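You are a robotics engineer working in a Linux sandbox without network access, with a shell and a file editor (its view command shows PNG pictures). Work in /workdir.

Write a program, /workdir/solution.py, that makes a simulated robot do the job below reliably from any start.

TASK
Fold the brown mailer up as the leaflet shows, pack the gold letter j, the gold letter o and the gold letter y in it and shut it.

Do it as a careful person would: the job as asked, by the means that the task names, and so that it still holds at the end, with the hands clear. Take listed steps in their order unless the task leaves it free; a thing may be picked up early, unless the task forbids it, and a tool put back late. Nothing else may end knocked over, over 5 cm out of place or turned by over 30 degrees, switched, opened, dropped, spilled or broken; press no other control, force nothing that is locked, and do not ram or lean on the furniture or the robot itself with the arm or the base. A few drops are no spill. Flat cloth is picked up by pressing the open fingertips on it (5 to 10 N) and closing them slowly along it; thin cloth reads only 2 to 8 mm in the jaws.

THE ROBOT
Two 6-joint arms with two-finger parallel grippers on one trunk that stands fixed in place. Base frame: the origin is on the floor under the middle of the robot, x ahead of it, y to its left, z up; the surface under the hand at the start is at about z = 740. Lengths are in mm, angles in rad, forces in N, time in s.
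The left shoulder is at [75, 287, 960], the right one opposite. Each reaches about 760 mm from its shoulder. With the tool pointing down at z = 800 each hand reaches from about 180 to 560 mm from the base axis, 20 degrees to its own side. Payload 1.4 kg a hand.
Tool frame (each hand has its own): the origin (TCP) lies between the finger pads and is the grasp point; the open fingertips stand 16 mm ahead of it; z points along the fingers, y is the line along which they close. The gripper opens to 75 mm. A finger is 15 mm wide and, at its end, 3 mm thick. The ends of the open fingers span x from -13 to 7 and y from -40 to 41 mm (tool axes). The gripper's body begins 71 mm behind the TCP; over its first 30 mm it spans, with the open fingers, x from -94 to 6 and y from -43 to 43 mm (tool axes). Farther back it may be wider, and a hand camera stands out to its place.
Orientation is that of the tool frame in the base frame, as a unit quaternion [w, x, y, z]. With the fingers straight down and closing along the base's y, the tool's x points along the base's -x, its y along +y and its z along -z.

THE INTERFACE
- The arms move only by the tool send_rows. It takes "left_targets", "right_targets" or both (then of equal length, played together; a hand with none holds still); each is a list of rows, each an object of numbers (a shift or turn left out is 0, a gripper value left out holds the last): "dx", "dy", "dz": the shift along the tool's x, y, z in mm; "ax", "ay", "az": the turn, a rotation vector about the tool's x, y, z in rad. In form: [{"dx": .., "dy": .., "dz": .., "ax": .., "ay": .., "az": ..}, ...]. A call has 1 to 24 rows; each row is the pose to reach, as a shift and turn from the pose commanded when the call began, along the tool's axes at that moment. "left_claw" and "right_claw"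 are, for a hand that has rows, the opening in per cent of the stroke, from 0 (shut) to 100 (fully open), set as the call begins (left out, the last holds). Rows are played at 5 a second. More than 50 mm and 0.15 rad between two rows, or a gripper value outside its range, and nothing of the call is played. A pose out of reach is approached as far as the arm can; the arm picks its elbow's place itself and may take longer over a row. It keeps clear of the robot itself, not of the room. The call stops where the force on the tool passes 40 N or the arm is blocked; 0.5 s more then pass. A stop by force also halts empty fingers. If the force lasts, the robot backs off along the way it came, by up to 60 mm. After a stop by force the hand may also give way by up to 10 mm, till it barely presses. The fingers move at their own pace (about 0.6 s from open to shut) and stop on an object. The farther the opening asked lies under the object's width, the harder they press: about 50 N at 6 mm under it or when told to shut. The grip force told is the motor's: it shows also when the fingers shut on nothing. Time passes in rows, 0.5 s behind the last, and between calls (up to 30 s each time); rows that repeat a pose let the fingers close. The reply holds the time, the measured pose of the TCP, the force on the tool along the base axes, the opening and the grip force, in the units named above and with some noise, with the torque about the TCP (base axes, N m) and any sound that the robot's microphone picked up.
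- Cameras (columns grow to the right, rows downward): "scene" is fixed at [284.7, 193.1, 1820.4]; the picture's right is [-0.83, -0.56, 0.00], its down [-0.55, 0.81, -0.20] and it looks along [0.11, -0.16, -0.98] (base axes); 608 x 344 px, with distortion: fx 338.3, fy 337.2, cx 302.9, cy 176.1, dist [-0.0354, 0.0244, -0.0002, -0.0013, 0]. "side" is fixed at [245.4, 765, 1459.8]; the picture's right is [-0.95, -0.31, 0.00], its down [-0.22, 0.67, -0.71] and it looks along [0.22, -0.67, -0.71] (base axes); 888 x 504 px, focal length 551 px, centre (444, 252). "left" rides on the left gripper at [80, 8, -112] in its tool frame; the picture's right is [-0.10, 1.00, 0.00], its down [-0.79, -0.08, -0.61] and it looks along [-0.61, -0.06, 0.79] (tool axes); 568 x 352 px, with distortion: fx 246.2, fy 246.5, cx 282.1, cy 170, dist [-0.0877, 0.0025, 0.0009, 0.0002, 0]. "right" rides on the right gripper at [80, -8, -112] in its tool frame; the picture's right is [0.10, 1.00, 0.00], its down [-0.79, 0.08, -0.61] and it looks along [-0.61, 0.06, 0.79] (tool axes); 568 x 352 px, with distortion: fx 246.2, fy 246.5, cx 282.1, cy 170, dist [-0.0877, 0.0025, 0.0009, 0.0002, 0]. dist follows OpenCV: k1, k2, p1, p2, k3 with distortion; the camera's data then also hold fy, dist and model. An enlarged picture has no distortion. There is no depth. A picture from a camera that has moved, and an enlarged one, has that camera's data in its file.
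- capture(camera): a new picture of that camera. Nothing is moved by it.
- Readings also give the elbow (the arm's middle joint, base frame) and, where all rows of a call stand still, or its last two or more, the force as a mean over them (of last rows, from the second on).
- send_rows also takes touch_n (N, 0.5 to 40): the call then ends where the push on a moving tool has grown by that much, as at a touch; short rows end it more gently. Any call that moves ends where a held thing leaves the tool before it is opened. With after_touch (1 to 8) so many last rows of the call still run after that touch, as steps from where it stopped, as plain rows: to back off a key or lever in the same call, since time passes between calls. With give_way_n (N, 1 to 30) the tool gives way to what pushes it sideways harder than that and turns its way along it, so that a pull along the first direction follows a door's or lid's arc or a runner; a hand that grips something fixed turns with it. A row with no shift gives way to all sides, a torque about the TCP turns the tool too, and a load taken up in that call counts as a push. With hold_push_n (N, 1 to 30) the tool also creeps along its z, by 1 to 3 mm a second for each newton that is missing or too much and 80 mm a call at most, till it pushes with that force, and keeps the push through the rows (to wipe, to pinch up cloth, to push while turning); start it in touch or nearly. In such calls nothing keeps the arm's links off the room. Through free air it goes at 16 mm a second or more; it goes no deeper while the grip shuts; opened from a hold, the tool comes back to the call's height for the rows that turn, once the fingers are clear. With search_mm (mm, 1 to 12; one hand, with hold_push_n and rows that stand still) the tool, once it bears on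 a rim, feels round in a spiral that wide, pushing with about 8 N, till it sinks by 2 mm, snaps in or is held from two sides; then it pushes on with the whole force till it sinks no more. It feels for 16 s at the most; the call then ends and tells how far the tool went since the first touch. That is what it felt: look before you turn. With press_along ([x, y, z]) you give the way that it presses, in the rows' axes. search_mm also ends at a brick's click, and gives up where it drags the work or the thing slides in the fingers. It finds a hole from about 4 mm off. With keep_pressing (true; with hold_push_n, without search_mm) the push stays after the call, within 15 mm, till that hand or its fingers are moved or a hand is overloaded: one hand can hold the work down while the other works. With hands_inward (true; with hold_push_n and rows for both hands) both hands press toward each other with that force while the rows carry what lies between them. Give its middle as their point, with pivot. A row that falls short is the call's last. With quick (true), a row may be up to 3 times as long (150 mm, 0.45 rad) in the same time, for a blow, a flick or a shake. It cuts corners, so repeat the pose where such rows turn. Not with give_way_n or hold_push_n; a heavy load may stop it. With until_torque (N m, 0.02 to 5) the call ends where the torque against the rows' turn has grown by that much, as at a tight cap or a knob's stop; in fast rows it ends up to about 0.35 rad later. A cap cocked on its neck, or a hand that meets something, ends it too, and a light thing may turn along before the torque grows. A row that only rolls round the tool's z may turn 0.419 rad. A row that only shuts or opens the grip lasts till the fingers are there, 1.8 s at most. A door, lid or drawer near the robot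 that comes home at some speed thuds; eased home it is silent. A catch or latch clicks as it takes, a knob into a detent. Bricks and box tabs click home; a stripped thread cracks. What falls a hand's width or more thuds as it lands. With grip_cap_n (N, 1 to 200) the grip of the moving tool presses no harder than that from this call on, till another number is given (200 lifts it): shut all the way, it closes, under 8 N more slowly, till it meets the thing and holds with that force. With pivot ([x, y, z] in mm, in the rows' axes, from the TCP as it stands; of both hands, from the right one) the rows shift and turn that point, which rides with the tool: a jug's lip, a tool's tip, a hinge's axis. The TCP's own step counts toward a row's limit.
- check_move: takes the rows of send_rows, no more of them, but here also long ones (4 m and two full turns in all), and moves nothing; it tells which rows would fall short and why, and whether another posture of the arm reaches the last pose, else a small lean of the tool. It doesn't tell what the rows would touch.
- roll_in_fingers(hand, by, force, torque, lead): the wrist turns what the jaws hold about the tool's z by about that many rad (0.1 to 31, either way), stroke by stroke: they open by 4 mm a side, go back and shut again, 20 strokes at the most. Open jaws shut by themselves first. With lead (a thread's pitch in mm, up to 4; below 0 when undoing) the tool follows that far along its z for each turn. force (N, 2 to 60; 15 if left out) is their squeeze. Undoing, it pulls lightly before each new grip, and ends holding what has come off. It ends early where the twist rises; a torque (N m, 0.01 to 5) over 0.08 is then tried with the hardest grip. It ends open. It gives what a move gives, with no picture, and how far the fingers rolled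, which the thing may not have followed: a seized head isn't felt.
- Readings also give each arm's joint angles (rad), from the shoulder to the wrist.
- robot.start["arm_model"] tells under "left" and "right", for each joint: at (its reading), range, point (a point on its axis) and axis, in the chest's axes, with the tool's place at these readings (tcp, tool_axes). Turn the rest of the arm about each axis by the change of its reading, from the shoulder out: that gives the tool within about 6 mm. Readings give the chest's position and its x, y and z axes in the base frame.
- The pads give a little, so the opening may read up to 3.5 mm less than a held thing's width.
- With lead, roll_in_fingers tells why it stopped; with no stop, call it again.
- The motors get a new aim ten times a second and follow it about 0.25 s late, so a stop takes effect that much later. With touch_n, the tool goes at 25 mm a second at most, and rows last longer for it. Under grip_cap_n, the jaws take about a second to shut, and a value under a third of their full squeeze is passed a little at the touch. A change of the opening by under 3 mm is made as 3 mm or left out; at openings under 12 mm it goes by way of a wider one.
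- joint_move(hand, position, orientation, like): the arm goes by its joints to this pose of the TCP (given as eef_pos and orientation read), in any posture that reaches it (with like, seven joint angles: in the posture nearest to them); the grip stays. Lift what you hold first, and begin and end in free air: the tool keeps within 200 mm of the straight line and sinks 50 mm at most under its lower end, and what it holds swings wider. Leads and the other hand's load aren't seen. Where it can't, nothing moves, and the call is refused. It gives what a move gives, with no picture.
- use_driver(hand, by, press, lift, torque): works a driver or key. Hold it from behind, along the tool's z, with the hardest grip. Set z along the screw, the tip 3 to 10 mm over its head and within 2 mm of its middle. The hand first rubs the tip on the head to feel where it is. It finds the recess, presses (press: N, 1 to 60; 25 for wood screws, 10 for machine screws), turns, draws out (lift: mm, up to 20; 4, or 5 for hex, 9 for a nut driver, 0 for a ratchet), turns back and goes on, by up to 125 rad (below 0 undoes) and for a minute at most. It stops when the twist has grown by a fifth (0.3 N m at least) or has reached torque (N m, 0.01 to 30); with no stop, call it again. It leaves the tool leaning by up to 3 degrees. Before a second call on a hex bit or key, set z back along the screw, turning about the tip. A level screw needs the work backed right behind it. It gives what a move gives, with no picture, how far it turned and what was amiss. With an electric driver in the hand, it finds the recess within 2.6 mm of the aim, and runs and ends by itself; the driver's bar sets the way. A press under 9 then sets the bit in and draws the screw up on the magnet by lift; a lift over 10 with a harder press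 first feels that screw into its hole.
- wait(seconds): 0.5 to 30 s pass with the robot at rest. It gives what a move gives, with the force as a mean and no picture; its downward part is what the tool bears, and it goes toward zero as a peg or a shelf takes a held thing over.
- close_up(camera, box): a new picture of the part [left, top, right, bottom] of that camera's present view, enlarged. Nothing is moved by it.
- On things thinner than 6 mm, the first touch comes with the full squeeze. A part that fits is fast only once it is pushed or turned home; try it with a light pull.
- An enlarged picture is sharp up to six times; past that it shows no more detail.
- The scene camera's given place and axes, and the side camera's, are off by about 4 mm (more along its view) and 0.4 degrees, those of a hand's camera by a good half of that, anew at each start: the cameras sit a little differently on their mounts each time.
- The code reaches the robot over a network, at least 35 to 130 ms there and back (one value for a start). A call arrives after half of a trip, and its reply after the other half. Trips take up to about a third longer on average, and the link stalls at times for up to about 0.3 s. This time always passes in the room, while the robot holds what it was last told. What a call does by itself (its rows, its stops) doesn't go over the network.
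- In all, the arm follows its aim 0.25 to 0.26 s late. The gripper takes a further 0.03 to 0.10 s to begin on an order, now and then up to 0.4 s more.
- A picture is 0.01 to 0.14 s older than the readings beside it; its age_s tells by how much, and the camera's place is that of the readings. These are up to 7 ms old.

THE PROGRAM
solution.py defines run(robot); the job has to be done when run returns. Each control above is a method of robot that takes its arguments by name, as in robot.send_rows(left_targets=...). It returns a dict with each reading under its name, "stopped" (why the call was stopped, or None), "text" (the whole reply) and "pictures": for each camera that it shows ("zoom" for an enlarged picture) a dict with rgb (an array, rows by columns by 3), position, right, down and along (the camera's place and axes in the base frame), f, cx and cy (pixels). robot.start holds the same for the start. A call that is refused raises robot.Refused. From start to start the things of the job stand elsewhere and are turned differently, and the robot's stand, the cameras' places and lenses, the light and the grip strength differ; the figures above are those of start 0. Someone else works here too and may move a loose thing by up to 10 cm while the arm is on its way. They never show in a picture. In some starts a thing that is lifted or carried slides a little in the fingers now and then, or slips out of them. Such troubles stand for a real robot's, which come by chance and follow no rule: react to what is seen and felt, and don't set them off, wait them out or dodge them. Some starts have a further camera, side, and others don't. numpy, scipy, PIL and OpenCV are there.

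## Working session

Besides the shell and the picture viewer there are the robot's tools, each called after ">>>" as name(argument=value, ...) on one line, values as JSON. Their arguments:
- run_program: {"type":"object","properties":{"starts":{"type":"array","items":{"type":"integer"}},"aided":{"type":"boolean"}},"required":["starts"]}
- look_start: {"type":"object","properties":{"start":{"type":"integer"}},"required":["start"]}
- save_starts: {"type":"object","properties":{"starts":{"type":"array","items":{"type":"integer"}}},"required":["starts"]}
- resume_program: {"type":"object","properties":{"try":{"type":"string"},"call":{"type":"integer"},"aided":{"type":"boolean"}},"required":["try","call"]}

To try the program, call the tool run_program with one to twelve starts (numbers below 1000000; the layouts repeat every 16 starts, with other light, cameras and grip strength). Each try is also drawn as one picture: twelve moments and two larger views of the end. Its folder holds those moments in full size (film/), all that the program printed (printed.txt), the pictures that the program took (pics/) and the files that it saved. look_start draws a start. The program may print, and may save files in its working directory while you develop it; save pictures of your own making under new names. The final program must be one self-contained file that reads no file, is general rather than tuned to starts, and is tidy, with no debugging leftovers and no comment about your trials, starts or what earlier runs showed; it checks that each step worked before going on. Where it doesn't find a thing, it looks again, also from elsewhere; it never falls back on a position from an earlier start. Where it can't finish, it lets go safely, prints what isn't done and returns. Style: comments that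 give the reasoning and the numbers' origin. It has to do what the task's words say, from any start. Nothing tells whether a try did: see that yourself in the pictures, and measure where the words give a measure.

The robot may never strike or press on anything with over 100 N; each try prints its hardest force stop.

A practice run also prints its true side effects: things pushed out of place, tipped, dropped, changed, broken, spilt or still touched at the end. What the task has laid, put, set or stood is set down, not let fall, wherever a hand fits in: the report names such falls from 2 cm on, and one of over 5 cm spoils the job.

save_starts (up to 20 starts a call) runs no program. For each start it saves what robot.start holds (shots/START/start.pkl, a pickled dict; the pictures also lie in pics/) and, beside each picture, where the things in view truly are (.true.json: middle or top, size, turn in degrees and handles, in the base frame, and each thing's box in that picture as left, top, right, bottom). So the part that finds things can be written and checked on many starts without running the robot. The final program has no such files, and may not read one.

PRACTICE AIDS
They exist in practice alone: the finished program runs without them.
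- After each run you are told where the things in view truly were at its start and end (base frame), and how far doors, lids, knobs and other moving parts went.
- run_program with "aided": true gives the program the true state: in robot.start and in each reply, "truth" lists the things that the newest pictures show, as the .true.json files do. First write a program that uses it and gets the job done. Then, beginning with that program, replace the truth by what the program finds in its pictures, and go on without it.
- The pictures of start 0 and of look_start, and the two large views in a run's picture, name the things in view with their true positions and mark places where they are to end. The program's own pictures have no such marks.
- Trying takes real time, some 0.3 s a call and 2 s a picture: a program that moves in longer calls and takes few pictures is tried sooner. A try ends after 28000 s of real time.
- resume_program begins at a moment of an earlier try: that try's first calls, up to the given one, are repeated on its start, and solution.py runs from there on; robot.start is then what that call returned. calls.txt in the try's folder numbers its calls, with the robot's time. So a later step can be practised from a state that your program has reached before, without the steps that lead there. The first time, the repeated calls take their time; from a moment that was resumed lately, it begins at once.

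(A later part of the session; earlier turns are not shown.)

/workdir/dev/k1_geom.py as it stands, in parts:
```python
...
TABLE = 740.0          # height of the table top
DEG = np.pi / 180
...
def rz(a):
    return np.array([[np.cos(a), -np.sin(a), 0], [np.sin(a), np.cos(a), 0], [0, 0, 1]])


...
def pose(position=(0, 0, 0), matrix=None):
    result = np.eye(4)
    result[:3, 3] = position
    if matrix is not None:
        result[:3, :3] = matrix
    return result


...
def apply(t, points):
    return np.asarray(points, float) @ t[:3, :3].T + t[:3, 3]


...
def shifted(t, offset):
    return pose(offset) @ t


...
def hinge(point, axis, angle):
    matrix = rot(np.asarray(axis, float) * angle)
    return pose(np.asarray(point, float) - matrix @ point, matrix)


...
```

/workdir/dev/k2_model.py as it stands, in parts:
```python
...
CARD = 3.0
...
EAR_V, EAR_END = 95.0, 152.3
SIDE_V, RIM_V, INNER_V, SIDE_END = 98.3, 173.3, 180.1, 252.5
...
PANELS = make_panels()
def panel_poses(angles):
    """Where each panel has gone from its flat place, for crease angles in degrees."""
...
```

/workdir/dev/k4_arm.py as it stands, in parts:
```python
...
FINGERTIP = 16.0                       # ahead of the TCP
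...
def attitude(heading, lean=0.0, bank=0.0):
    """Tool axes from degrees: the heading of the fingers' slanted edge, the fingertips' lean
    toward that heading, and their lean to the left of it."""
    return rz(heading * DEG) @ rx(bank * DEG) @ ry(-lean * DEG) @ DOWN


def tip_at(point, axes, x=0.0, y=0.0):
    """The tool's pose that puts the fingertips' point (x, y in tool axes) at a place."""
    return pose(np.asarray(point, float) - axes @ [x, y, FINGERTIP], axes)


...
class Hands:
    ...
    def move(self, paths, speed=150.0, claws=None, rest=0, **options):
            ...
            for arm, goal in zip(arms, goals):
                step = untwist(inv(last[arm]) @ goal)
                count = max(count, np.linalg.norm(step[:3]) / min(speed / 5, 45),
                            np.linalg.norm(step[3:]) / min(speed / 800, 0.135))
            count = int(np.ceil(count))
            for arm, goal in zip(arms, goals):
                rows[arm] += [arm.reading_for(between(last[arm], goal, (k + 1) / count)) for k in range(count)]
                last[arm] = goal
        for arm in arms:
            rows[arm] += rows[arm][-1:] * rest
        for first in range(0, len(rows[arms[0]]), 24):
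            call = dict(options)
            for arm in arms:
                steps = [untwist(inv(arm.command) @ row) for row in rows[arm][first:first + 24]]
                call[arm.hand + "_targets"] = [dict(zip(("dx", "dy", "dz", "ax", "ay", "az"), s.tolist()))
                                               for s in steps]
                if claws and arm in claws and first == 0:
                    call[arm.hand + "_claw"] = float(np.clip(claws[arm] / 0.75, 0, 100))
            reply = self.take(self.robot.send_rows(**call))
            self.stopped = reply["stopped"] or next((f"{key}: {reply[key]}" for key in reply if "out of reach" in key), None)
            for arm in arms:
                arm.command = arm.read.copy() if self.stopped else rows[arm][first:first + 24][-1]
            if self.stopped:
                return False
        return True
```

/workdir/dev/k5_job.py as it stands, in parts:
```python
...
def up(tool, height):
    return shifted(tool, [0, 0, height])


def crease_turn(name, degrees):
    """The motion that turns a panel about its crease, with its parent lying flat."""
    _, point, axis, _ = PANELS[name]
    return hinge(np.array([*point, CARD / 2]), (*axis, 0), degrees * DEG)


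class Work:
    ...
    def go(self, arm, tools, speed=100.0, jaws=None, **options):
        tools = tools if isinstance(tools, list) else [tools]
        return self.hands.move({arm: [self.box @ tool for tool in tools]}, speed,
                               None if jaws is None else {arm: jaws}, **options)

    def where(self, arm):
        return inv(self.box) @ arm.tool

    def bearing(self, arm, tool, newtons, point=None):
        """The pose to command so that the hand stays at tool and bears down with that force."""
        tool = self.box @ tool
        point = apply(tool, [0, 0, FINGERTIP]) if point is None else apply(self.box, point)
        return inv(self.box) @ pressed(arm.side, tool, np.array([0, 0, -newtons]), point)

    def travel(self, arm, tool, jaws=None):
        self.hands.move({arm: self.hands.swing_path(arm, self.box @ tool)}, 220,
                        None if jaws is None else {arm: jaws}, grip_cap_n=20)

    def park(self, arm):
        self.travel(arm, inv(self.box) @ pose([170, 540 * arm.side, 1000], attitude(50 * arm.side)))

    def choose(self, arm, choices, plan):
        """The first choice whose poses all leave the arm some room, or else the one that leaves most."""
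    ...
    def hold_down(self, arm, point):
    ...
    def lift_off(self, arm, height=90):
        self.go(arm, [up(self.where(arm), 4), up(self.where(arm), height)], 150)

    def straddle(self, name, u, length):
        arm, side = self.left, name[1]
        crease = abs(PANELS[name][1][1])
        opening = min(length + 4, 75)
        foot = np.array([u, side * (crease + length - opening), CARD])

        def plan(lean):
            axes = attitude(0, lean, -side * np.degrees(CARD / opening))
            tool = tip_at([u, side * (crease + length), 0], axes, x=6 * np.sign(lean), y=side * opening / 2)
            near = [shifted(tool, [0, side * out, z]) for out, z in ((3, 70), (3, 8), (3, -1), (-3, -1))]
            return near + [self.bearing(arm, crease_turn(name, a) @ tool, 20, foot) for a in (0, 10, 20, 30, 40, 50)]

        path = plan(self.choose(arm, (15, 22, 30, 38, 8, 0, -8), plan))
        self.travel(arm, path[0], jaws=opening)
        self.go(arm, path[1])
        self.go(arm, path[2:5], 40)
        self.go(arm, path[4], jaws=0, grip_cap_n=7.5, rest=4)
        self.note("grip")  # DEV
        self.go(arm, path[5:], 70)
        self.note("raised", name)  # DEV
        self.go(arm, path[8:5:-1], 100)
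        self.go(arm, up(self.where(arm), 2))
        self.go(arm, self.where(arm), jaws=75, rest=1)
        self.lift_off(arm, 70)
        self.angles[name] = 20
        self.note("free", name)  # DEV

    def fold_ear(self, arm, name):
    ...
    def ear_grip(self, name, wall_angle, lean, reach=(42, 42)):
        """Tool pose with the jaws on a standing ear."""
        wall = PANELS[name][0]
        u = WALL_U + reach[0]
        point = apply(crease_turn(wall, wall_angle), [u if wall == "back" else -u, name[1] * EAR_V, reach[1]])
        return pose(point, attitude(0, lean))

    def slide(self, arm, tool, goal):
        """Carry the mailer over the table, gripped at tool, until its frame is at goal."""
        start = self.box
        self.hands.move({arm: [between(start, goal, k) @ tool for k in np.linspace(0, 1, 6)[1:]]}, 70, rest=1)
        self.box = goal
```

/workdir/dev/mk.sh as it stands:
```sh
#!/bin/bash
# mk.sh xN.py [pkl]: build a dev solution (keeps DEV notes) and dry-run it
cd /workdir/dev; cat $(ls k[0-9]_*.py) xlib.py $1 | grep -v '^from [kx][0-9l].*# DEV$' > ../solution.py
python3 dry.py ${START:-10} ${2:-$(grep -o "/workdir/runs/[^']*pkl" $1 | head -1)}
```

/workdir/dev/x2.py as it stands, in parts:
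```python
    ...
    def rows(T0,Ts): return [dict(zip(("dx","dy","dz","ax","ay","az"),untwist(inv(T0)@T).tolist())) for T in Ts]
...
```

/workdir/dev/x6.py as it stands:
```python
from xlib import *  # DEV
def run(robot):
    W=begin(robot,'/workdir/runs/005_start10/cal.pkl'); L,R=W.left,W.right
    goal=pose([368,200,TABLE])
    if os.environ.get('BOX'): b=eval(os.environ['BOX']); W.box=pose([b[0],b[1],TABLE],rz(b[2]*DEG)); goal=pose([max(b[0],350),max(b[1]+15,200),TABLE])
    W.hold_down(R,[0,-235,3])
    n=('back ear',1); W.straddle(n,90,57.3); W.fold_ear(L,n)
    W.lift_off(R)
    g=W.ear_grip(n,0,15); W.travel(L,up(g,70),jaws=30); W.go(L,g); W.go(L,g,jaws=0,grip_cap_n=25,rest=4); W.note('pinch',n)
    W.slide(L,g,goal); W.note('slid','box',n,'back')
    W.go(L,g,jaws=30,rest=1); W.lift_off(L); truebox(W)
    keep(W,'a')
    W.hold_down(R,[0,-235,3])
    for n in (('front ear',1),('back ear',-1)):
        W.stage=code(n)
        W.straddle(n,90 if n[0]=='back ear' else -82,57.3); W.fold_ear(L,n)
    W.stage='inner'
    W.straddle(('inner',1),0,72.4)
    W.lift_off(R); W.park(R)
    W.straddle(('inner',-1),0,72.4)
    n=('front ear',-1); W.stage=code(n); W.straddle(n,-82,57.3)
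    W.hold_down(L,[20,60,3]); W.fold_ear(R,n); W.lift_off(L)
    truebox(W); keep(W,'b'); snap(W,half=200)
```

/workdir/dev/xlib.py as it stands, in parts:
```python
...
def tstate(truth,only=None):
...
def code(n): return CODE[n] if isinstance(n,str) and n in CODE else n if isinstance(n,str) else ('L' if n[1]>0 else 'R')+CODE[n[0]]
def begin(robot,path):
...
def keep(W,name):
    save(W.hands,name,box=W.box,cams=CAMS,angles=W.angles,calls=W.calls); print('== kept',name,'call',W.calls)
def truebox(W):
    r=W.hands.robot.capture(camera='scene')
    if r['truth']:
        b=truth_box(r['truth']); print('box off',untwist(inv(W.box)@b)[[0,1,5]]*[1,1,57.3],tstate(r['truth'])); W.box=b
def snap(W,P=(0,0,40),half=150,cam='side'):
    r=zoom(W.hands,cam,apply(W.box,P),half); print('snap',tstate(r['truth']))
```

```bash
cd /workdir/runs/019_start10; head -8 printed.txt | cut -c1-200; grep -n '\*' printed.txt; sed -n '36,44p;60,75p' calls.txt | cut -c1-220
```

```text
hold r tip [   2. -239.    6.] F [-0. -2. 13.] w 0.0 
grip l tip [ 93. 125.   3.] F [ 1. -1. 20.] w 58.1 
raised l tip [ 93. 111.  25.] F [-2.  2. 19.] w 51.4 Lbe=51
free l tip [ 94. 130.  86.] F [-1.  0. -1.] w 75.1 Lbe=20
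scooped l tip [ 89. 135.  37.] F [-4.  5.  8.] w 4.1 Lbe=40
  * 52 stopped in row 11 (left hand): the held thing left the tool; the commanded pose is now the measured one
over l tip [92. 39. 15.] F [-0. -0.  0.] w 0.0 Lbe=172
free l tip [ 86. 119.  94.] F [-0. -1. -2.] w 0.0 Lbe=90
6:  * 52 stopped in row 11 (left hand): the held thing left the tool; the commanded pose is now the measured one
16:  * 70 stopped in row 2 (left hand): the held thing left the tool; the commanded pose is now the measured one
18:  * 74 stops so far: 1, the hardest at 40 N | stopped in row 7 (left hand): the force on the tool passed its limit at 40 N (the readings are from after the stop); the 
30:  * 96 stops so far: 1, the hardest at 40 N | stopped in row 3 (left hand): the held thing left the tool; the commanded pose is now the measured one
36 31.3 s capture
37 33.5 s joint_move
38 34.5 s wait
39 39.2 s send_rows
40 41.2 s send_rows
41 44.6 s send_rows
42 45.9 s send_rows
43 48.9 s send_rows
44 55.3 s send_rows
60 86.8 s send_rows
61 86.9 s capture
62 88.9 s send_rows
63 90.8 s send_rows
64 92.7 s send_rows
65 94.0 s send_rows
66 95.9 s send_rows
67 102.2 s send_rows
68 104.8 s send_rows
69 106.6 s send_rows
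70 108.2 s send_rows
71 109.8 s send_rows
72 111.1 s send_rows
73 113.0 s send_rows
74 114.8 s send_rows
75 118.2 s send_rows
```

```bash
cd /workdir
cd dev; python3 - <<'E'
s=open('k4_arm.py').read()
a=s.index("            for arm in arms:\n                arm.command = arm.read.copy() if"); b=s.index("        return True",a)
s=s[:a]+'''            if self.stopped:
                for arm in (self.left, self.right) if reply["stopped"] else arms:
                    arm.command = arm.read.copy()
                return False
            for arm in arms:
                arm.command = rows[arm][first:first + 24][-1]
'''+s[b:]
open('k4_arm.py','w').write(s)
s=open('k5_job.py').read()
s=s.replace("None if jaws is None else {arm: jaws}, grip_cap_n=20)","None if jaws is None else {arm: jaws}, grip_cap_n=200)")
s=s.replace("for a in (0, 10, 20, 30, 40, 50)]","for a in (0, 10, 20, 30, 42, 54)]")
s=s.replace('''        self.go(arm, path[8:5:-1], 100)
        self.go(arm, up(self.where(arm), 2))
        self.go(arm, self.where(arm), jaws=75, rest=1)
        self.lift_off(arm, 70)
''','''        self.go(arm, path[-1], jaws=75, grip_cap_n=200, rest=1)
        self.lift_off(arm, 70)
''')
open('k5_job.py','w').write(s)
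E
./mk.sh x6.py 2>&1
```

```text
!!  lift_off 555 l table -5 call 8 
!! Lfe lift_off 555 l table 1 call 29 
!! Rbe lift_off 555 l table 2 call 40 
!! Rfe lift_off 555 l table 1 call 67 
dry ok, calls 77
```

>>> resume_program(try="runs/005_start10", call=38, aided=true)

```text
start 10: the program ran to its end; ended at 229 s after 77 calls; force stops 0; side effects: none; picture: runs/020_start10/film.png
truly, at the start (base frame, mm): brown mailer middle [358.0, 60.0, 741.0], turned -82.0 degrees; gold letter j middle [638.0, -323.0, 757.0], turned -109.0 degrees; brown mailer inside top [362.0, 60.0, 743.0], turned -82.0 degrees; gold letter o middle [554.0, -295.0, 757.0], turned -109.0 degrees; gold letter y middle [471.0, -267.0, 757.0], turned -109.0 degrees; brown mailer front wall middle [260.0, 46.0, 741.0], turned to 0.0 degrees (shut 90.0, open 0.0); brown mailer right front ear middle [278.0, -75.0, 741.0], turned to 0.0 degrees (shut 90.0, open 0.0); brown mailer right outer wall middle [376.0, -75.0, 741.0], turned to 0.0 degrees (shut 90.0, open 0.0); brown mailer left front ear middle [245.0, 168.0, 741.0], turned to -0.0 degrees (shut 90.0, open 0.0); brown mailer right wall top middle [382.0, -116.0, 741.0], turned to 0.0 degrees (shut 90.0, open 0.0); brown mailer left outer wall middle [340.0, 194.0, 741.0], turned to 0.0 degrees (shut 90.0, open 0.0); brown mailer back wall middle [456.0, 73.0, 741.0], turned to -0.0 degrees (shut 90.0, open 0.0); brown mailer right back ear middle [471.0, -49.0, 741.0], turned to 0.0 degrees (shut 90.0, open 0.0); brown mailer right inner wall middle [387.0, -156.0, 741.0], turned to 0.0 degrees (shut 90.0, open 0.0); brown mailer left wall top middle [335.0, 235.0, 741.0], turned to 0.0 degrees (shut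 90.0, open 0.0); brown mailer left back ear middle [439.0, 194.0, 741.0], turned to 0.0 degrees (shut 90.0, open 0.0)
truly, at the end (base frame, mm): brown mailer middle [368.0, 190.0, 741.0], turned -89.0 degrees; gold letter j middle [638.0, -323.0, 757.0], turned -109.0 degrees; brown mailer inside top [372.0, 190.0, 743.0], turned -89.0 degrees; gold letter o middle [554.0, -295.0, 757.0], turned -109.0 degrees; gold letter y middle [471.0, -267.0, 757.0], turned -109.0 degrees; brown mailer right front ear middle [272.0, 94.0, 769.0], turned to 90.1 degrees (shut 90.0, open 0.0); brown mailer left back ear middle [465.0, 286.0, 769.0], turned to 89.8 degrees (shut 90.0, open 0.0); brown mailer left outer wall middle [367.0, 326.0, 742.0], turned to 0.0 degrees (shut 90.0, open 0.0); brown mailer right outer wall middle [370.0, 54.0, 742.0], turned to 0.1 degrees (shut 90.0, open 0.0); brown mailer right wall top middle [370.0, 13.0, 742.0], turned to -0.9 degrees (shut 90.0, open 0.0); brown mailer left wall top middle [366.0, 367.0, 742.0], turned to 0.7 degrees (shut 90.0, open 0.0); brown mailer back wall middle [467.0, 191.0, 741.0], turned to -0.0 degrees (shut 90.0, open 0.0); brown mailer right inner wall middle [371.0, -24.0, 755.0], turned to 21.8 degrees (shut 90.0, open 0.0); brown mailer left front ear middle [269.0, 312.0, 742.0], turned to 0.0 degrees (shut 90.0, open 0.0); brown mailer front wall middle [269.0, 189.0, 742.0], turned to 0.0 degrees (shut 90.0, open 0.0); brown mailer left inner wall middle [366.0, 407.0, 743.0], turned to 0.7 degrees (shut 90.0, open 0.0)
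truly, parts that move: brown mailer front wall turns from 90 (shut) to 0 (open) degrees: 0 at the start, -0.1 to 0 on the way, 0 at the end; brown mailer right front ear turns from 90 (shut) to 0 (open) degrees: 0 at the start, 0 to 172 on the way, 90.1 at the end; brown mailer right outer wall turns from 90 (shut) to 0 (open) degrees: 0 at the start, -0.1 to 0.2 on the way, 0.1 at the end; brown mailer left front ear turns from 90 (shut) to 0 (open) degrees: -0 at the start, -0.6 to 0.1 on the way, 0 at the end; brown mailer right wall top turns from 90 (shut) to 0 (open) degrees: 0 at the start, -1.2 to 0.7 on the way, -0.9 at the end; brown mailer left outer wall turns from 90 (shut) to 0 (open) degrees: 0 at the start, -0.1 to 0.4 on the way, 0 at the end; brown mailer back wall turns from 90 (shut) to 0 (open) degrees: -0 at the start, -0.1 to 0.1 on the way, -0 at the end; brown mailer right back ear turns from 90 (shut) to 0 (open) degrees: 0 at the start, 0 to 172 on the way, 88.9 at the end
] F [-2. -2. 14.] w 0.0 
grip l tip [ 95. 125.   3.] F [ 1.  0. 19.] w 56.2 
raised l tip [ 95. 109.  27.] F [ 2. -3. 18.] w 48.8 Lbe=55
  * 47 left hand out of reach, approached as far as the arm can: row 5 (row 5: joint 4 at its end (1 is at the shoulder); short by 12.0 mm and 0.0 rad)
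free l tip [ 98. 115.  68.] F [ 2. -3. -1.] w 74.7 Lbe=24
scooped l tip [ 86. 127.  33.] F [-0.  3. -0.] w 0.0 Lbe=54
over l tip [85. 55. 12.] F [0. 3. 3.] w 0.0 Lbe=172
free l tip [ 85. 116.  95.] F [ 1.  0. -1.] w 0.0 Lbe=90
pinch l tip [105.  94.  29.] F [-0.  1.  1.] w 2.2 Lbe=89
slid l tip [104.  90.  29.] F [-1. -1.  0.] w 2.2 box[369, 191, 741] y0 t0 B=0 Lbe=88
box off [ 1. -9.  0.] box[369, 191, 741] y0 t0 B=0 Lbe=88 Lfe=0 Li=-0 Lid=-0 Lo=0 Lt=-0 Lw=0 Ri=0 Rt=-0
== kept a call 59
hold r tip [   1. -240.    5.] F [-2. -6. 16.] w 0.0 
grip l tip [-84. 127.   3.] F [ 1. -1. 22.] w 49.6 
raised l tip [-84. 100.   8.] F [-2.  2. 12.] w 11.5 Lfe=0
free l tip [-87. 117. 101.] F [ 1.  1. -1.] w 75.1 Lfe=0
scooped l tip [-89. 122.  34.] F [0. 0. 0.] w 0.0 Lfe=-0
over l tip [-87.  46.   6.] F [0. 0. 1.] w 0.0 Lfe=-0
free l tip [-87. 114.  96.] F [ 0.  1. -1.] w 0.0 Lfe=0
grip l tip [  92. -125.    3.] F [ 1. -0. 18.] w 53.3 
raised l tip [  93. -109.   26.] F [ 0.  2. 19.] w 52.9 Rbe=54
free l tip [  89. -114.  102.] F [ 0. -0. -2.] w 75.1 Rbe=20
scooped l tip [  89. -134.   36.] F [ 4. -3. -0.] w 0.0 Rbe=47
over l tip [ 89. -57.  12.] F [-1. -0.  2.] w 0.0 Rbe=172
free l tip [  85. -115.   97.] F [-4.  2. -0.] w 0.0 Rbe=89
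grip l tip [  0. 221.   5.] F [-1. -1. 22.] w 58.8 
raised l tip [  3. 190.  11.] F [ 2.  2. 10.] w 14.4 Li=0
free l tip [ -5. 208. 101.] F [ 3. -2. -2.] w 75.1 Li=1
grip l tip [   0. -219.    3.] F [ 0. -0. 17.] w 68.8 
raised l tip [  -1. -199.   31.] F [-0.  1. 20.] w 68.5 Ri=54
free l tip [  -3. -202.  104.] F [ 1. -1. -2.] w 74.7 Ri=22
grip l tip [ -89. -127.    3.] F [ 0.  0. 16.] w 56.2 
raised l tip [ -87. -112.   26.] F [ 1.  1. 19.] w 52.9 Rfe=55
free l tip [ -92. -121.  107.] F [-0. -0. -2.] w 74.7 Rfe=23
hold l tip [20. 63.  5.] F [-1.  3. 11.] w 0.0 
scooped r tip [ -86. -128.   34.] F [-1. -1. -2.] w 0.0 Rfe=52
over r tip [-84. -53.  13.] F [-1. -3.  3.] w 0.0 Rfe=172
free r tip [ -86. -118.   95.] F [-1. -0. -0.] w 0.0 Rfe=90
box off [-1. -1.  1.] box[368, 190, 741] y1 t0 B=-0 F=0 Lbe=90 Lfe=0 Li=1 Lo=0 Lt=1 Rfe=90 Ri=22 Ro=0 Rt=-1
== kept b call 114
snap box[368, 190, 741] y1 t0 B=-0 F=0 Lbe=90 Lfe=0 Li=1 Lo=0 Lt=1 Rfe=90 Ri=22 Ro=0 Rt=-1
```

```bash
cd /workdir/dev; cat > x7.py <<'E'
from xlib import *  # DEV
def run(robot):
    W=begin(robot,'/workdir/runs/020_start10/b.pkl'); L,R=W.left,W.right; H=W.hands
    W.park(R)
    def tr(name,u,length,lean=15,db=0,split=0,F=20,cap=7.5,rest=4,ang=13):
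        side=name[1]; crease=abs(PANELS[name][1][1]); op=min(length+4,75)
        foot=np.array([u,side*(crease+length-op),CARD])
        axes=attitude(0,lean,-side*(np.degrees(CARD/op)+db))
        tool=tip_at([u,side*(crease+length),0],axes,x=6*np.sign(lean),y=side*op/2)
        W.go(L,[up(tool,25)],jaws=op,grip_cap_n=200,speed=150)
        p=W.bearing(L,tool,F,foot+[0,side*op*split,0])
        W.go(L,[shifted(tool,[0,side*o,z]) for o,z in((3,8),(3,-1),(-3,-1))]+[p],40)
        def st():
            T=W.where(L); w=L.width; f=W.box[:3,:3].T@L.force; t=W.box[:3,:3].T@H.reply['left_ft_torque']
            a=apply(T,[6*np.sign(lean),-side*w/2,16]); b=apply(T,[6*np.sign(lean),side*w/2,16])
            return 'A%.0f,%.1f B%.0f,%.1f F%.0f T%.2f'%(abs(a[1])-crease,a[2],abs(b[1])-crease-length,b[2],f[2],side*t[0])
        s=st(); W.go(L,p,jaws=0,grip_cap_n=cap,rest=rest); s+=' | '+st()+' g%.0f'%H.reply['left_grasp_force']
        W.go(L,W.bearing(L,crease_turn(name,ang)@tool,F,foot),70)
        print('ln%d db%.0f sp%.1f F%d cap%.0f r%d:'%(lean,db,split,F,cap,rest),s,'| w%.0f'%L.width,tstate(H.reply['truth'],code(name)))
        W.go(L,up(W.where(L),1),jaws=75,grip_cap_n=200,rest=1); W.go(L,up(tool,25))
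    W.travel(L,tip_at([-82,130,90],attitude(0,15)))
    for name,u,ln in((('front ear',1),-82,57.3),(('inner',1),0,72.4)):
        W.go(L,tip_at([u,130 if ln<60 else 215,90],attitude(0,15)))
        for k in(dict(),dict(rest=0),dict(db=-1.5),dict(db=1.5),dict(split=.3),dict(lean=0),dict(cap=4),dict(cap=12,rest=0),dict(F=28)):
            tr(name,u,ln,**k)
        W.lift_off(L)
E
./mk.sh x7.py 2>&1
```

```text
!!  tr 734 l beam -20 call 52 
!!  tr 739 l beam -20 call 53 
!!  tr 740 l beam -17 call 54 
!!  tr 742 l beam -13 call 55 
dry ok, calls 114
```

```bash
cd /workdir/dev; sed -i 's/dict(F=28)/dict(F=14)/' x7.py; ./mk.sh x7.py 2>&1
```

```text
!!  tr 734 l beam -19 call 28 
!!  tr 739 l beam -19 call 29 
!!  tr 740 l beam -17 call 18 
!!  tr 742 l beam -12 call 19 
dry ok, calls 114
```

>>> resume_program(try="runs/020_start10", call=114, aided=true)

```text
start 10: the program ran to its end; ended at 425 s after 114 calls; force stops 0; side effects: none; picture: runs/021_start10/film.png
truly, at the start (base frame, mm): brown mailer middle [358.0, 60.0, 741.0], turned -82.0 degrees; gold letter j middle [638.0, -323.0, 757.0], turned -109.0 degrees; brown mailer inside top [362.0, 60.0, 743.0], turned -82.0 degrees; gold letter o middle [554.0, -295.0, 757.0], turned -109.0 degrees; gold letter y middle [471.0, -267.0, 757.0], turned -109.0 degrees; brown mailer front wall middle [260.0, 46.0, 741.0], turned to 0.0 degrees (shut 90.0, open 0.0); brown mailer right front ear middle [278.0, -75.0, 741.0], turned to 0.0 degrees (shut 90.0, open 0.0); brown mailer right outer wall middle [376.0, -75.0, 741.0], turned to 0.0 degrees (shut 90.0, open 0.0); brown mailer left front ear middle [245.0, 168.0, 741.0], turned to -0.0 degrees (shut 90.0, open 0.0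); brown mailer right wall top middle [382.0, -116.0, 741.0], turned to 0.0 degrees (shut 90.0, open 0.0); brown mailer left outer wall middle [340.0, 194.0, 741.0], turned to 0.0 degrees (shut 90.0, open 0.0); brown mailer back wall middle [456.0, 73.0, 741.0], turned to -0.0 degrees (shut 90.0, open 0.0); brown mailer right back ear middle [471.0, -49.0, 741.0], turned to 0.0 degrees (shut 90.0, open 0.0); brown mailer right inner wall middle [387.0, -156.0, 741.0], turned to 0.0 degrees (shut 90.0, open 0.0); brown mailer left wall top middle [335.0, 235.0, 741.0], turned to 0.0 degrees (shut 90.0, open 0.0); brown mailer left back ear middle [439.0, 194.0, 741.0], turned to 0.0 degrees (shut 90.0, open 0.0)
truly, at the end (base frame, mm): brown mailer middle [369.0, 186.0, 742.0], turned -89.0 degrees; gold letter j middle [638.0, -323.0, 757.0], turned -109.0 degrees; brown mailer inside top [373.0, 186.0, 743.0], turned -89.0 degrees; gold letter o middle [554.0, -295.0, 757.0], turned -109.0 degrees; gold letter y middle [471.0, -267.0, 757.0], turned -109.0 degrees; brown mailer left inner wall middle [364.0, 403.0, 742.0], turned to 0.1 degrees (shut 90.0, open 0.0); brown mailer left wall top middle [365.0, 363.0, 742.0], turned to -0.1 degrees (shut 90.0, open 0.0); brown mailer left outer wall middle [366.0, 322.0, 742.0], turned to -0.0 degrees (shut 90.0, open 0.0); brown mailer left back ear middle [464.0, 283.0, 769.0], turned to 89.3 degrees (shut 90.0, open 0.0); brown mailer left front ear middle [269.0, 306.0, 742.0], turned to 0.1 degrees (shut 90.0, open 0.0); brown mailer left lid wing middle [563.0, 306.0, 742.0], turned to 0.2 degrees (shut 90.0, open 0.0); brown mailer back wall middle [468.0, 188.0, 742.0], turned to -0.0 degrees (shut 90.0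, open 0.0); brown mailer front wall middle [270.0, 184.0, 742.0], turned to -0.0 degrees (shut 90.0, open 0.0); brown mailer lid middle [565.0, 190.0, 742.0], turned to 0.0 degrees (shut 90.0, open 0.0); brown mailer right back ear middle [469.0, 93.0, 769.0], turned to 88.6 degrees (shut 90.0, open 0.0); brown mailer right front ear middle [273.0, 89.0, 769.0], turned to 89.6 degrees (shut 90.0, open 0.0)
truly, parts that move: brown mailer front wall turns from 90 (shut) to 0 (open) degrees: 0 at the start, -0.1 to 0 on the way, -0 at the end; brown mailer right front ear turns from 90 (shut) to 0 (open) degrees: 0 at the start, 0 to 172 on the way, 89.6 at the end; brown mailer right outer wall turns from 90 (shut) to 0 (open) degrees: 0 at the start, -0.1 to 0.2 on the way, 0.1 at the end; brown mailer left front ear turns from 90 (shut) to 0 (open) degrees: -0 at the start, -0.6 to 13.4 on the way, 0.1 at the end; brown mailer right wall top turns from 90 (shut) to 0 (open) degrees: 0 at the start, -1.2 to 0.7 on the way, -0.9 at the end; brown mailer left outer wall turns from 90 (shut) to 0 (open) degrees: 0 at the start, -0.1 to 0.4 on the way, -0 at the end; brown mailer back wall turns from 90 (shut) to 0 (open) degrees: -0 at the start, -0.1 to 0.1 on the way, -0 at the end; brown mailer right back ear turns from 90 (shut) to 0 (open) degrees: 0 at the start, 0 to 172 on the way, 88.6 at the end
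 w59 Lfe=13
  * 155 left hand out of reach, approached as far as the arm can: row 3 (row 3: the arm would meet the robot's body; short by 6.0 mm and 0.0 rad)
  * 156 left hand out of reach, approached as far as the arm can: row 1 (row 1: the arm would meet the robot's body; short by 16.0 mm and 0.035 rad)
  * 157 left hand out of reach, approached as far as the arm can: row 1 (row 1: the arm would meet the robot's body; short by 14.0 mm and 0.087 rad)
ln15 db0 sp0.0 F20 cap4 r4: A-2,17.6 B2,15.1 F0 T-0.05 | A6,16.5 B-8,14.4 F0 T-0.00 g0 | w33 Lfe=0
  * 161 left hand out of reach, approached as far as the arm can: row 3 (row 3: the arm would meet the robot's body; short by 6.0 mm and 0.0 rad)
  * 162 left hand out of reach, approached as far as the arm can: row 1 (row 1: the arm would meet the robot's body; short by 16.0 mm and 0.035 rad)
  * 163 left hand out of reach, approached as far as the arm can: row 1 (row 1: the arm would meet the robot's body; short by 14.0 mm and 0.087 rad)
ln15 db0 sp0.0 F20 cap12 r0: A-2,18.3 B1,15.3 F1 T-0.01 | A9,16.4 B-9,14.5 F1 T-0.00 g0 | w28 Lfe=0
  * 167 left hand out of reach, approached as far as the arm can: row 3 (row 3: the arm would meet the robot's body; short by 6.0 mm and 0.0 rad)
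  * 168 left hand out of reach, approached as far as the arm can: row 1 (row 1: the arm would meet the robot's body; short by 20.0 mm and 0.052 rad)
  * 169 left hand out of reach, approached as far as the arm can: row 1 (row 1: the arm would meet the robot's body; short by 10.0 mm and 0.087 rad)
ln15 db0 sp0.0 F14 cap8 r4: A-3,20.0 B1,16.8 F0 T-0.00 | A7,18.1 B-7,16.0 F2 T0.01 g0 | w28 Lfe=0
ln15 db0 sp0.0 F20 cap8 r4: A1,3.1 B4,1.4 F19 T-0.65 | A2,3.5 B2,1.8 F20 T-0.61 g8 | w73 Li=11
ln15 db0 sp0.0 F20 cap8 r0: A2,3.5 B4,1.9 F19 T-0.42 | A1,3.6 B3,1.9 F19 T-0.64 g10 | w73 Li=11
ln15 db-2 sp0.0 F20 cap8 r4: A0,3.2 B3,3.0 F20 T-0.84 | A2,3.5 B1,3.1 F19 T-0.72 g10 | w71 Li=12
ln15 db2 sp0.0 F20 cap8 r4: A2,3.5 B5,1.4 F19 T0.20 | A6,3.6 B3,1.7 F18 T-0.32 g9 | w69 Li=12
ln15 db0 sp0.3 F20 cap8 r4: A-0,3.5 B2,1.7 F21 T-0.13 | A1,3.7 B1,1.7 F20 T-0.22 g9 | w73 Li=11
ln0 db0 sp0.0 F20 cap8 r4: A-0,3.5 B3,1.4 F20 T-0.26 | A1,3.6 B2,1.7 F19 T-0.42 g8 | w73 Li=11
ln15 db0 sp0.0 F20 cap4 r4: A1,3.4 B3,1.7 F20 T-0.51 | A2,3.3 B2,1.5 F20 T-0.42 g4 | w70 Li=12
ln15 db0 sp0.0 F20 cap12 r0: A1,3.2 B3,1.5 F20 T-0.61 | A2,3.4 B0,1.5 F20 T-0.47 g9 | w68 Li=12
ln15 db0 sp0.0 F14 cap8 r4: A1,3.9 B3,2.2 F14 T-0.25 | A1,3.7 B1,1.9 F14 T-0.32 g6 | w66 Li=13
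```

```bash
cd /workdir/dev; python3 - <<'E'
s=open('k5_job.py').read()
s=s.replace("((3, 70), (3, 8), (3, -1), (-3, -1))","((8, 70), (8, 8), (8, -1), (-3, -1))")
s=s.replace("grip_cap_n=7.5, rest=4)","grip_cap_n=7.5, rest=1)")
s=s.replace('''        self.go(arm, path[-1], jaws=75, grip_cap_n=200, rest=1)
        self.lift_off(arm, 70)
''','''        self.go(arm, path[-1], jaws=75, grip_cap_n=200, rest=1)
        self.go(arm, up(self.where(arm), 8))
        self.travel(arm, up(path[0], 15))
''')
s+='''
    def pinch(self, arm, tool, newtons):
        self.travel(arm, up(tool, 75), jaws=34)
        self.go(arm, tool, 100)
        self.go(arm, tool, jaws=0, grip_cap_n=newtons, rest=1)
        self.note("pinch")  # DEV

    def let_go(self, arm, height=75):
        self.go(arm, self.where(arm), jaws=30, grip_cap_n=200)
        self.lift_off(arm, height)

    def raise_wall(self, arm, name):
        """Take a standing ear lightly, so that it can swivel between the pads, and carry it up with its wall."""
        wall = PANELS[name][0]
        start = self.angles.get(wall, 0)
        leans = (0, 30) if wall == "back" else (15, 0)

        def grip(angle):
            return self.ear_grip(name, angle, np.interp(angle, (0, 90), leans))

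        self.pinch(arm, grip(start), 5)
        self.go(arm, [grip(a) for a in np.linspace(start, 96, 7)[1:]], 60, rest=1)
        self.angles[wall] = 90
        self.note("wall up", "box", wall, "lid", name)  # DEV
        return grip

    def crease_wall(self, arm, name):
        wall = PANELS[name][0]
        grip = self.raise_wall(arm, name)
        rest = self.angles[wall] = 32 if wall == "back" else 43
        self.go(arm, [grip(a) for a in np.linspace(90, rest, 5)], 70)
        self.let_go(arm)
        self.note("free", "box", wall, "lid", name)  # DEV

    def flap_point(self, side, angles, along, below):
        """A point on the side flap's inner wall, at a distance along it from its crease."""
        place = panel_poses(dict(zip((("outer", side), ("rim", side), ("inner", side)), angles)))["inner", side]
        return apply(place, [0, side * (INNER_V + along), CARD / 2 - below])

    def raise_flap(self, arm):
        side = arm.side

        def plan(lean):
            def finger(angles, along, below, bank, up_finger=0):
                axes = attitude(0, lean, -side * bank)
                return tip_at(self.flap_point(side, angles, along, below) + up_finger * axes[:, 2], axes)

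            scoop = [finger(a, 70, 0, 42, 14) for a in ((0, 0, 17), (10, 4, 24), (20, 8, 28))]
            beside = shifted(scoop[0], [0, side * 16, 0])
            push = [finger(a, 48, 4.5, 42) for a in ((35, 10, 30), (55, 13, 31), (75, 15, 33), (92, 20, 36))]
            back = [finger(a, 48, 4.5, 42) for a in ((70, 12, 30), (48, 5, 22), (35, 0, 18))]
            return [up(beside, 70), beside] + scoop + push + back + [shifted(back[-1], [0, side * 10, 70])]

        path = plan(self.choose(arm, (10, 20, 30, 0), plan))
        self.travel(arm, path[0], jaws=0)
        self.go(arm, path[1:5], 70)
        self.note("scooped", *[(n, side) for n in ("outer", "rim", "inner")])  # DEV
        self.go(arm, path[5:9], 90)
        self.note("flap up", *[(n, side) for n in ("outer", "rim", "inner")])  # DEV
        self.go(arm, path[9:], 120)
        self.angles.update({("outer", side): 43, ("rim", side): 3, ("inner", side): 18})
        self.note("free", *[(n, side) for n in ("outer", "rim", "inner")])  # DEV

    def prop_walls(self):
        """The right hand raises each wall in turn; the left hand's fingers take it over, lying across its ear."""
        holder, helper = self.left, self.right
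        axes = attitude(90, -30)
        spot = np.array([-38.0, EAR_V, 72.6])
        level = pose(spot - axes @ [-6 - 22 * 0.78, 33, FINGERTIP - 22 * 0.63], axes)
        tilted = hinge(spot, V, -7 * DEG) @ level
        self.travel(holder, shifted(tilted, [0, 0, 50]), jaws=62)
        self.raise_wall(helper, ("front ear", -1))
        self.go(holder, [up(tilted, 8), self.bearing(holder, tilted, 9, spot)], 50)
        self.note("front held", "box", "front", ("front ear", 1))  # DEV
        self.let_go(helper)
        self.raise_wall(helper, ("back ear", -1))
        self.go(holder, self.bearing(holder, level, 16, spot + [33, 0, 0]), 30, rest=1)
        self.note("both held", "box", "front", "back", ("front ear", 1), ("back ear", 1))  # DEV
        self.let_go(helper)
        self.note("helper off", "box", "front", "back", "lid", ("front ear", -1), ("back ear", -1))  # DEV

    def roll_flap(self, arm):
        side = arm.side
        names = [(n, side) for n in ("outer", "rim", "inner")]

        def hand(angles, opening, bank):
            return tip_at(self.flap_point(side, angles, 48, 1.5), attitude(0, 24, -side * bank), y=-side * (opening / 2 + 1.5))

        start = hand((30, 0, 15), 75, 25)
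        self.travel(arm, up(start, 90), jaws=75)
        self.go(arm, [start] + [hand(a, 75, 25) for a in ((50, 5, 22), (70, 12, 30), (90, 20, 35), (90, 35, 45), (90, 45, 45))], 80)
        self.angles.update(dict(zip(names, (90, 45, 45))))
        self.note("over", *names)  # DEV
        for fold, height in ((45, 56), (52, 52), (60, 46), (67, 40), (74, 34), (80, 30)):
            lead = self.flap_point(side, (90, fold, fold), 48, 1.5)
            span = np.array([SIDE_V + 2.5 - side * lead[1] - 1.5, lead[2] - height])
            opening, bank = np.hypot(*span), np.degrees(np.arctan2(span[1], span[0]))
            tool = hand((90, fold, fold), opening, bank)
            self.angles.update(dict(zip(names, (90, fold, fold))))
            self.go(arm, tool, 80, jaws=opening)
            self.note(fold, *names)  # DEV
        tool = tip_at([0, side * 95, 28], attitude(0, 24))
        self.angles.update(dict(zip(names, (90, 90, 90))))
        self.go(arm, tool, jaws=0, grip_cap_n=15, rest=2)
        self.note("shut", "box", *names)  # DEV
'''
open('k5_job.py','w').write(s)
E
cat > x8.py <<'E'
from xlib import *  # DEV
def run(robot):
    W=begin(robot,'/workdir/runs/020_start10/a.pkl'); L,R=W.left,W.right
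    note=W.note; W.note=lambda t,*a,**k: note(t,*a,**k) if t not in('grip','hold','raised','scooped','over','pinch') else None
    if os.environ.get('BOX'): b=eval(os.environ['BOX']); W.box=pose([b[0],b[1],TABLE],rz(b[2]*DEG))
    W.hold_down(R,[0,-235,3])
    for n in (('front ear',1),('back ear',-1)):
        W.stage=code(n)
        W.straddle(n,90 if n[0]=='back ear' else -82,57.3); W.fold_ear(L,n)
    W.stage='inner'
    W.straddle(('inner',1),0,72.4)
    W.lift_off(R); W.park(R)
    W.straddle(('inner',-1),0,72.4)
    n=('front ear',-1); W.stage=code(n); W.straddle(n,-82,57.3)
    W.hold_down(L,[20,60,3]); W.fold_ear(R,n); W.lift_off(L)
    truebox(W); keep(W,'b'); W.note=note; W.stage='walls'
    W.hold_down(R,[0,-145,3])
    W.crease_wall(L,('back ear',1)); W.crease_wall(L,('front ear',1))
    W.lift_off(R); W.stage='flap'
    W.hold_down(L,[0,70,3]); W.raise_flap(R); W.lift_off(L)
    W.stage='slide'; g=W.ear_grip(('front ear',1),43,10); W.pinch(L,g,25); W.slide(L,g,pose([385,140,TABLE])); W.let_go(L)
    W.park(L); W.park(R); truebox(W); keep(W,'c'); snap(W,half=200)
E
CARD=1 ./mk.sh x8.py 2>&1 | grep -v "lift_off.*table"
```

```text
!! inner straddle 575 l card ('front ear', 1) -5 call 30 
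!! inner straddle 577 l card ('front ear', 1) -5 call 31 
!! inner straddle 578 l card ('front ear', 1) -1 call 32 
!! inner travel 579 l card ('back ear', 1) -6 call 33 
!! inner travel 579 l card ('back ear', -1) -1 call 43 
!! Rfe hold_down 551 l card ('back ear', 1) -8 call 53 
!! Rfe lift_off 555 l card ('back ear', 1) -3 call 58 
!! walls hold_down 551 r card ('inner', -1) -11 call 61 
!! walls pinch 628 l card ('back ear', 1) -1 call 64 
!! walls raise_wall 645 l card ('back ear', 1) -1 call 65 
!! walls crease_wall 654 l card ('back ear', 1) -1 call 66 
!! walls pinch 627 l beam 5 call 70 
!! walls pinch 628 l beam 5 call 71 
!! walls pinch 628 l card ('front ear', 1) -1 call 71 
!! walls raise_wall 645 l card ('front ear', 1) -1 call 72 
!! walls crease_wall 654 l card ('front ear', 1) -1 call 73 
!! walls lift_off 555 r card ('inner', -1) -10 call 76 
!! flap hold_down 551 l card ('back ear', 1) -7 call 78 
!! slide pinch 628 l card ('front ear', 1) -1 call 86 
!! slide slide 622 l card ('front ear', 1) -2 call 87 
dry ok, calls 94
```

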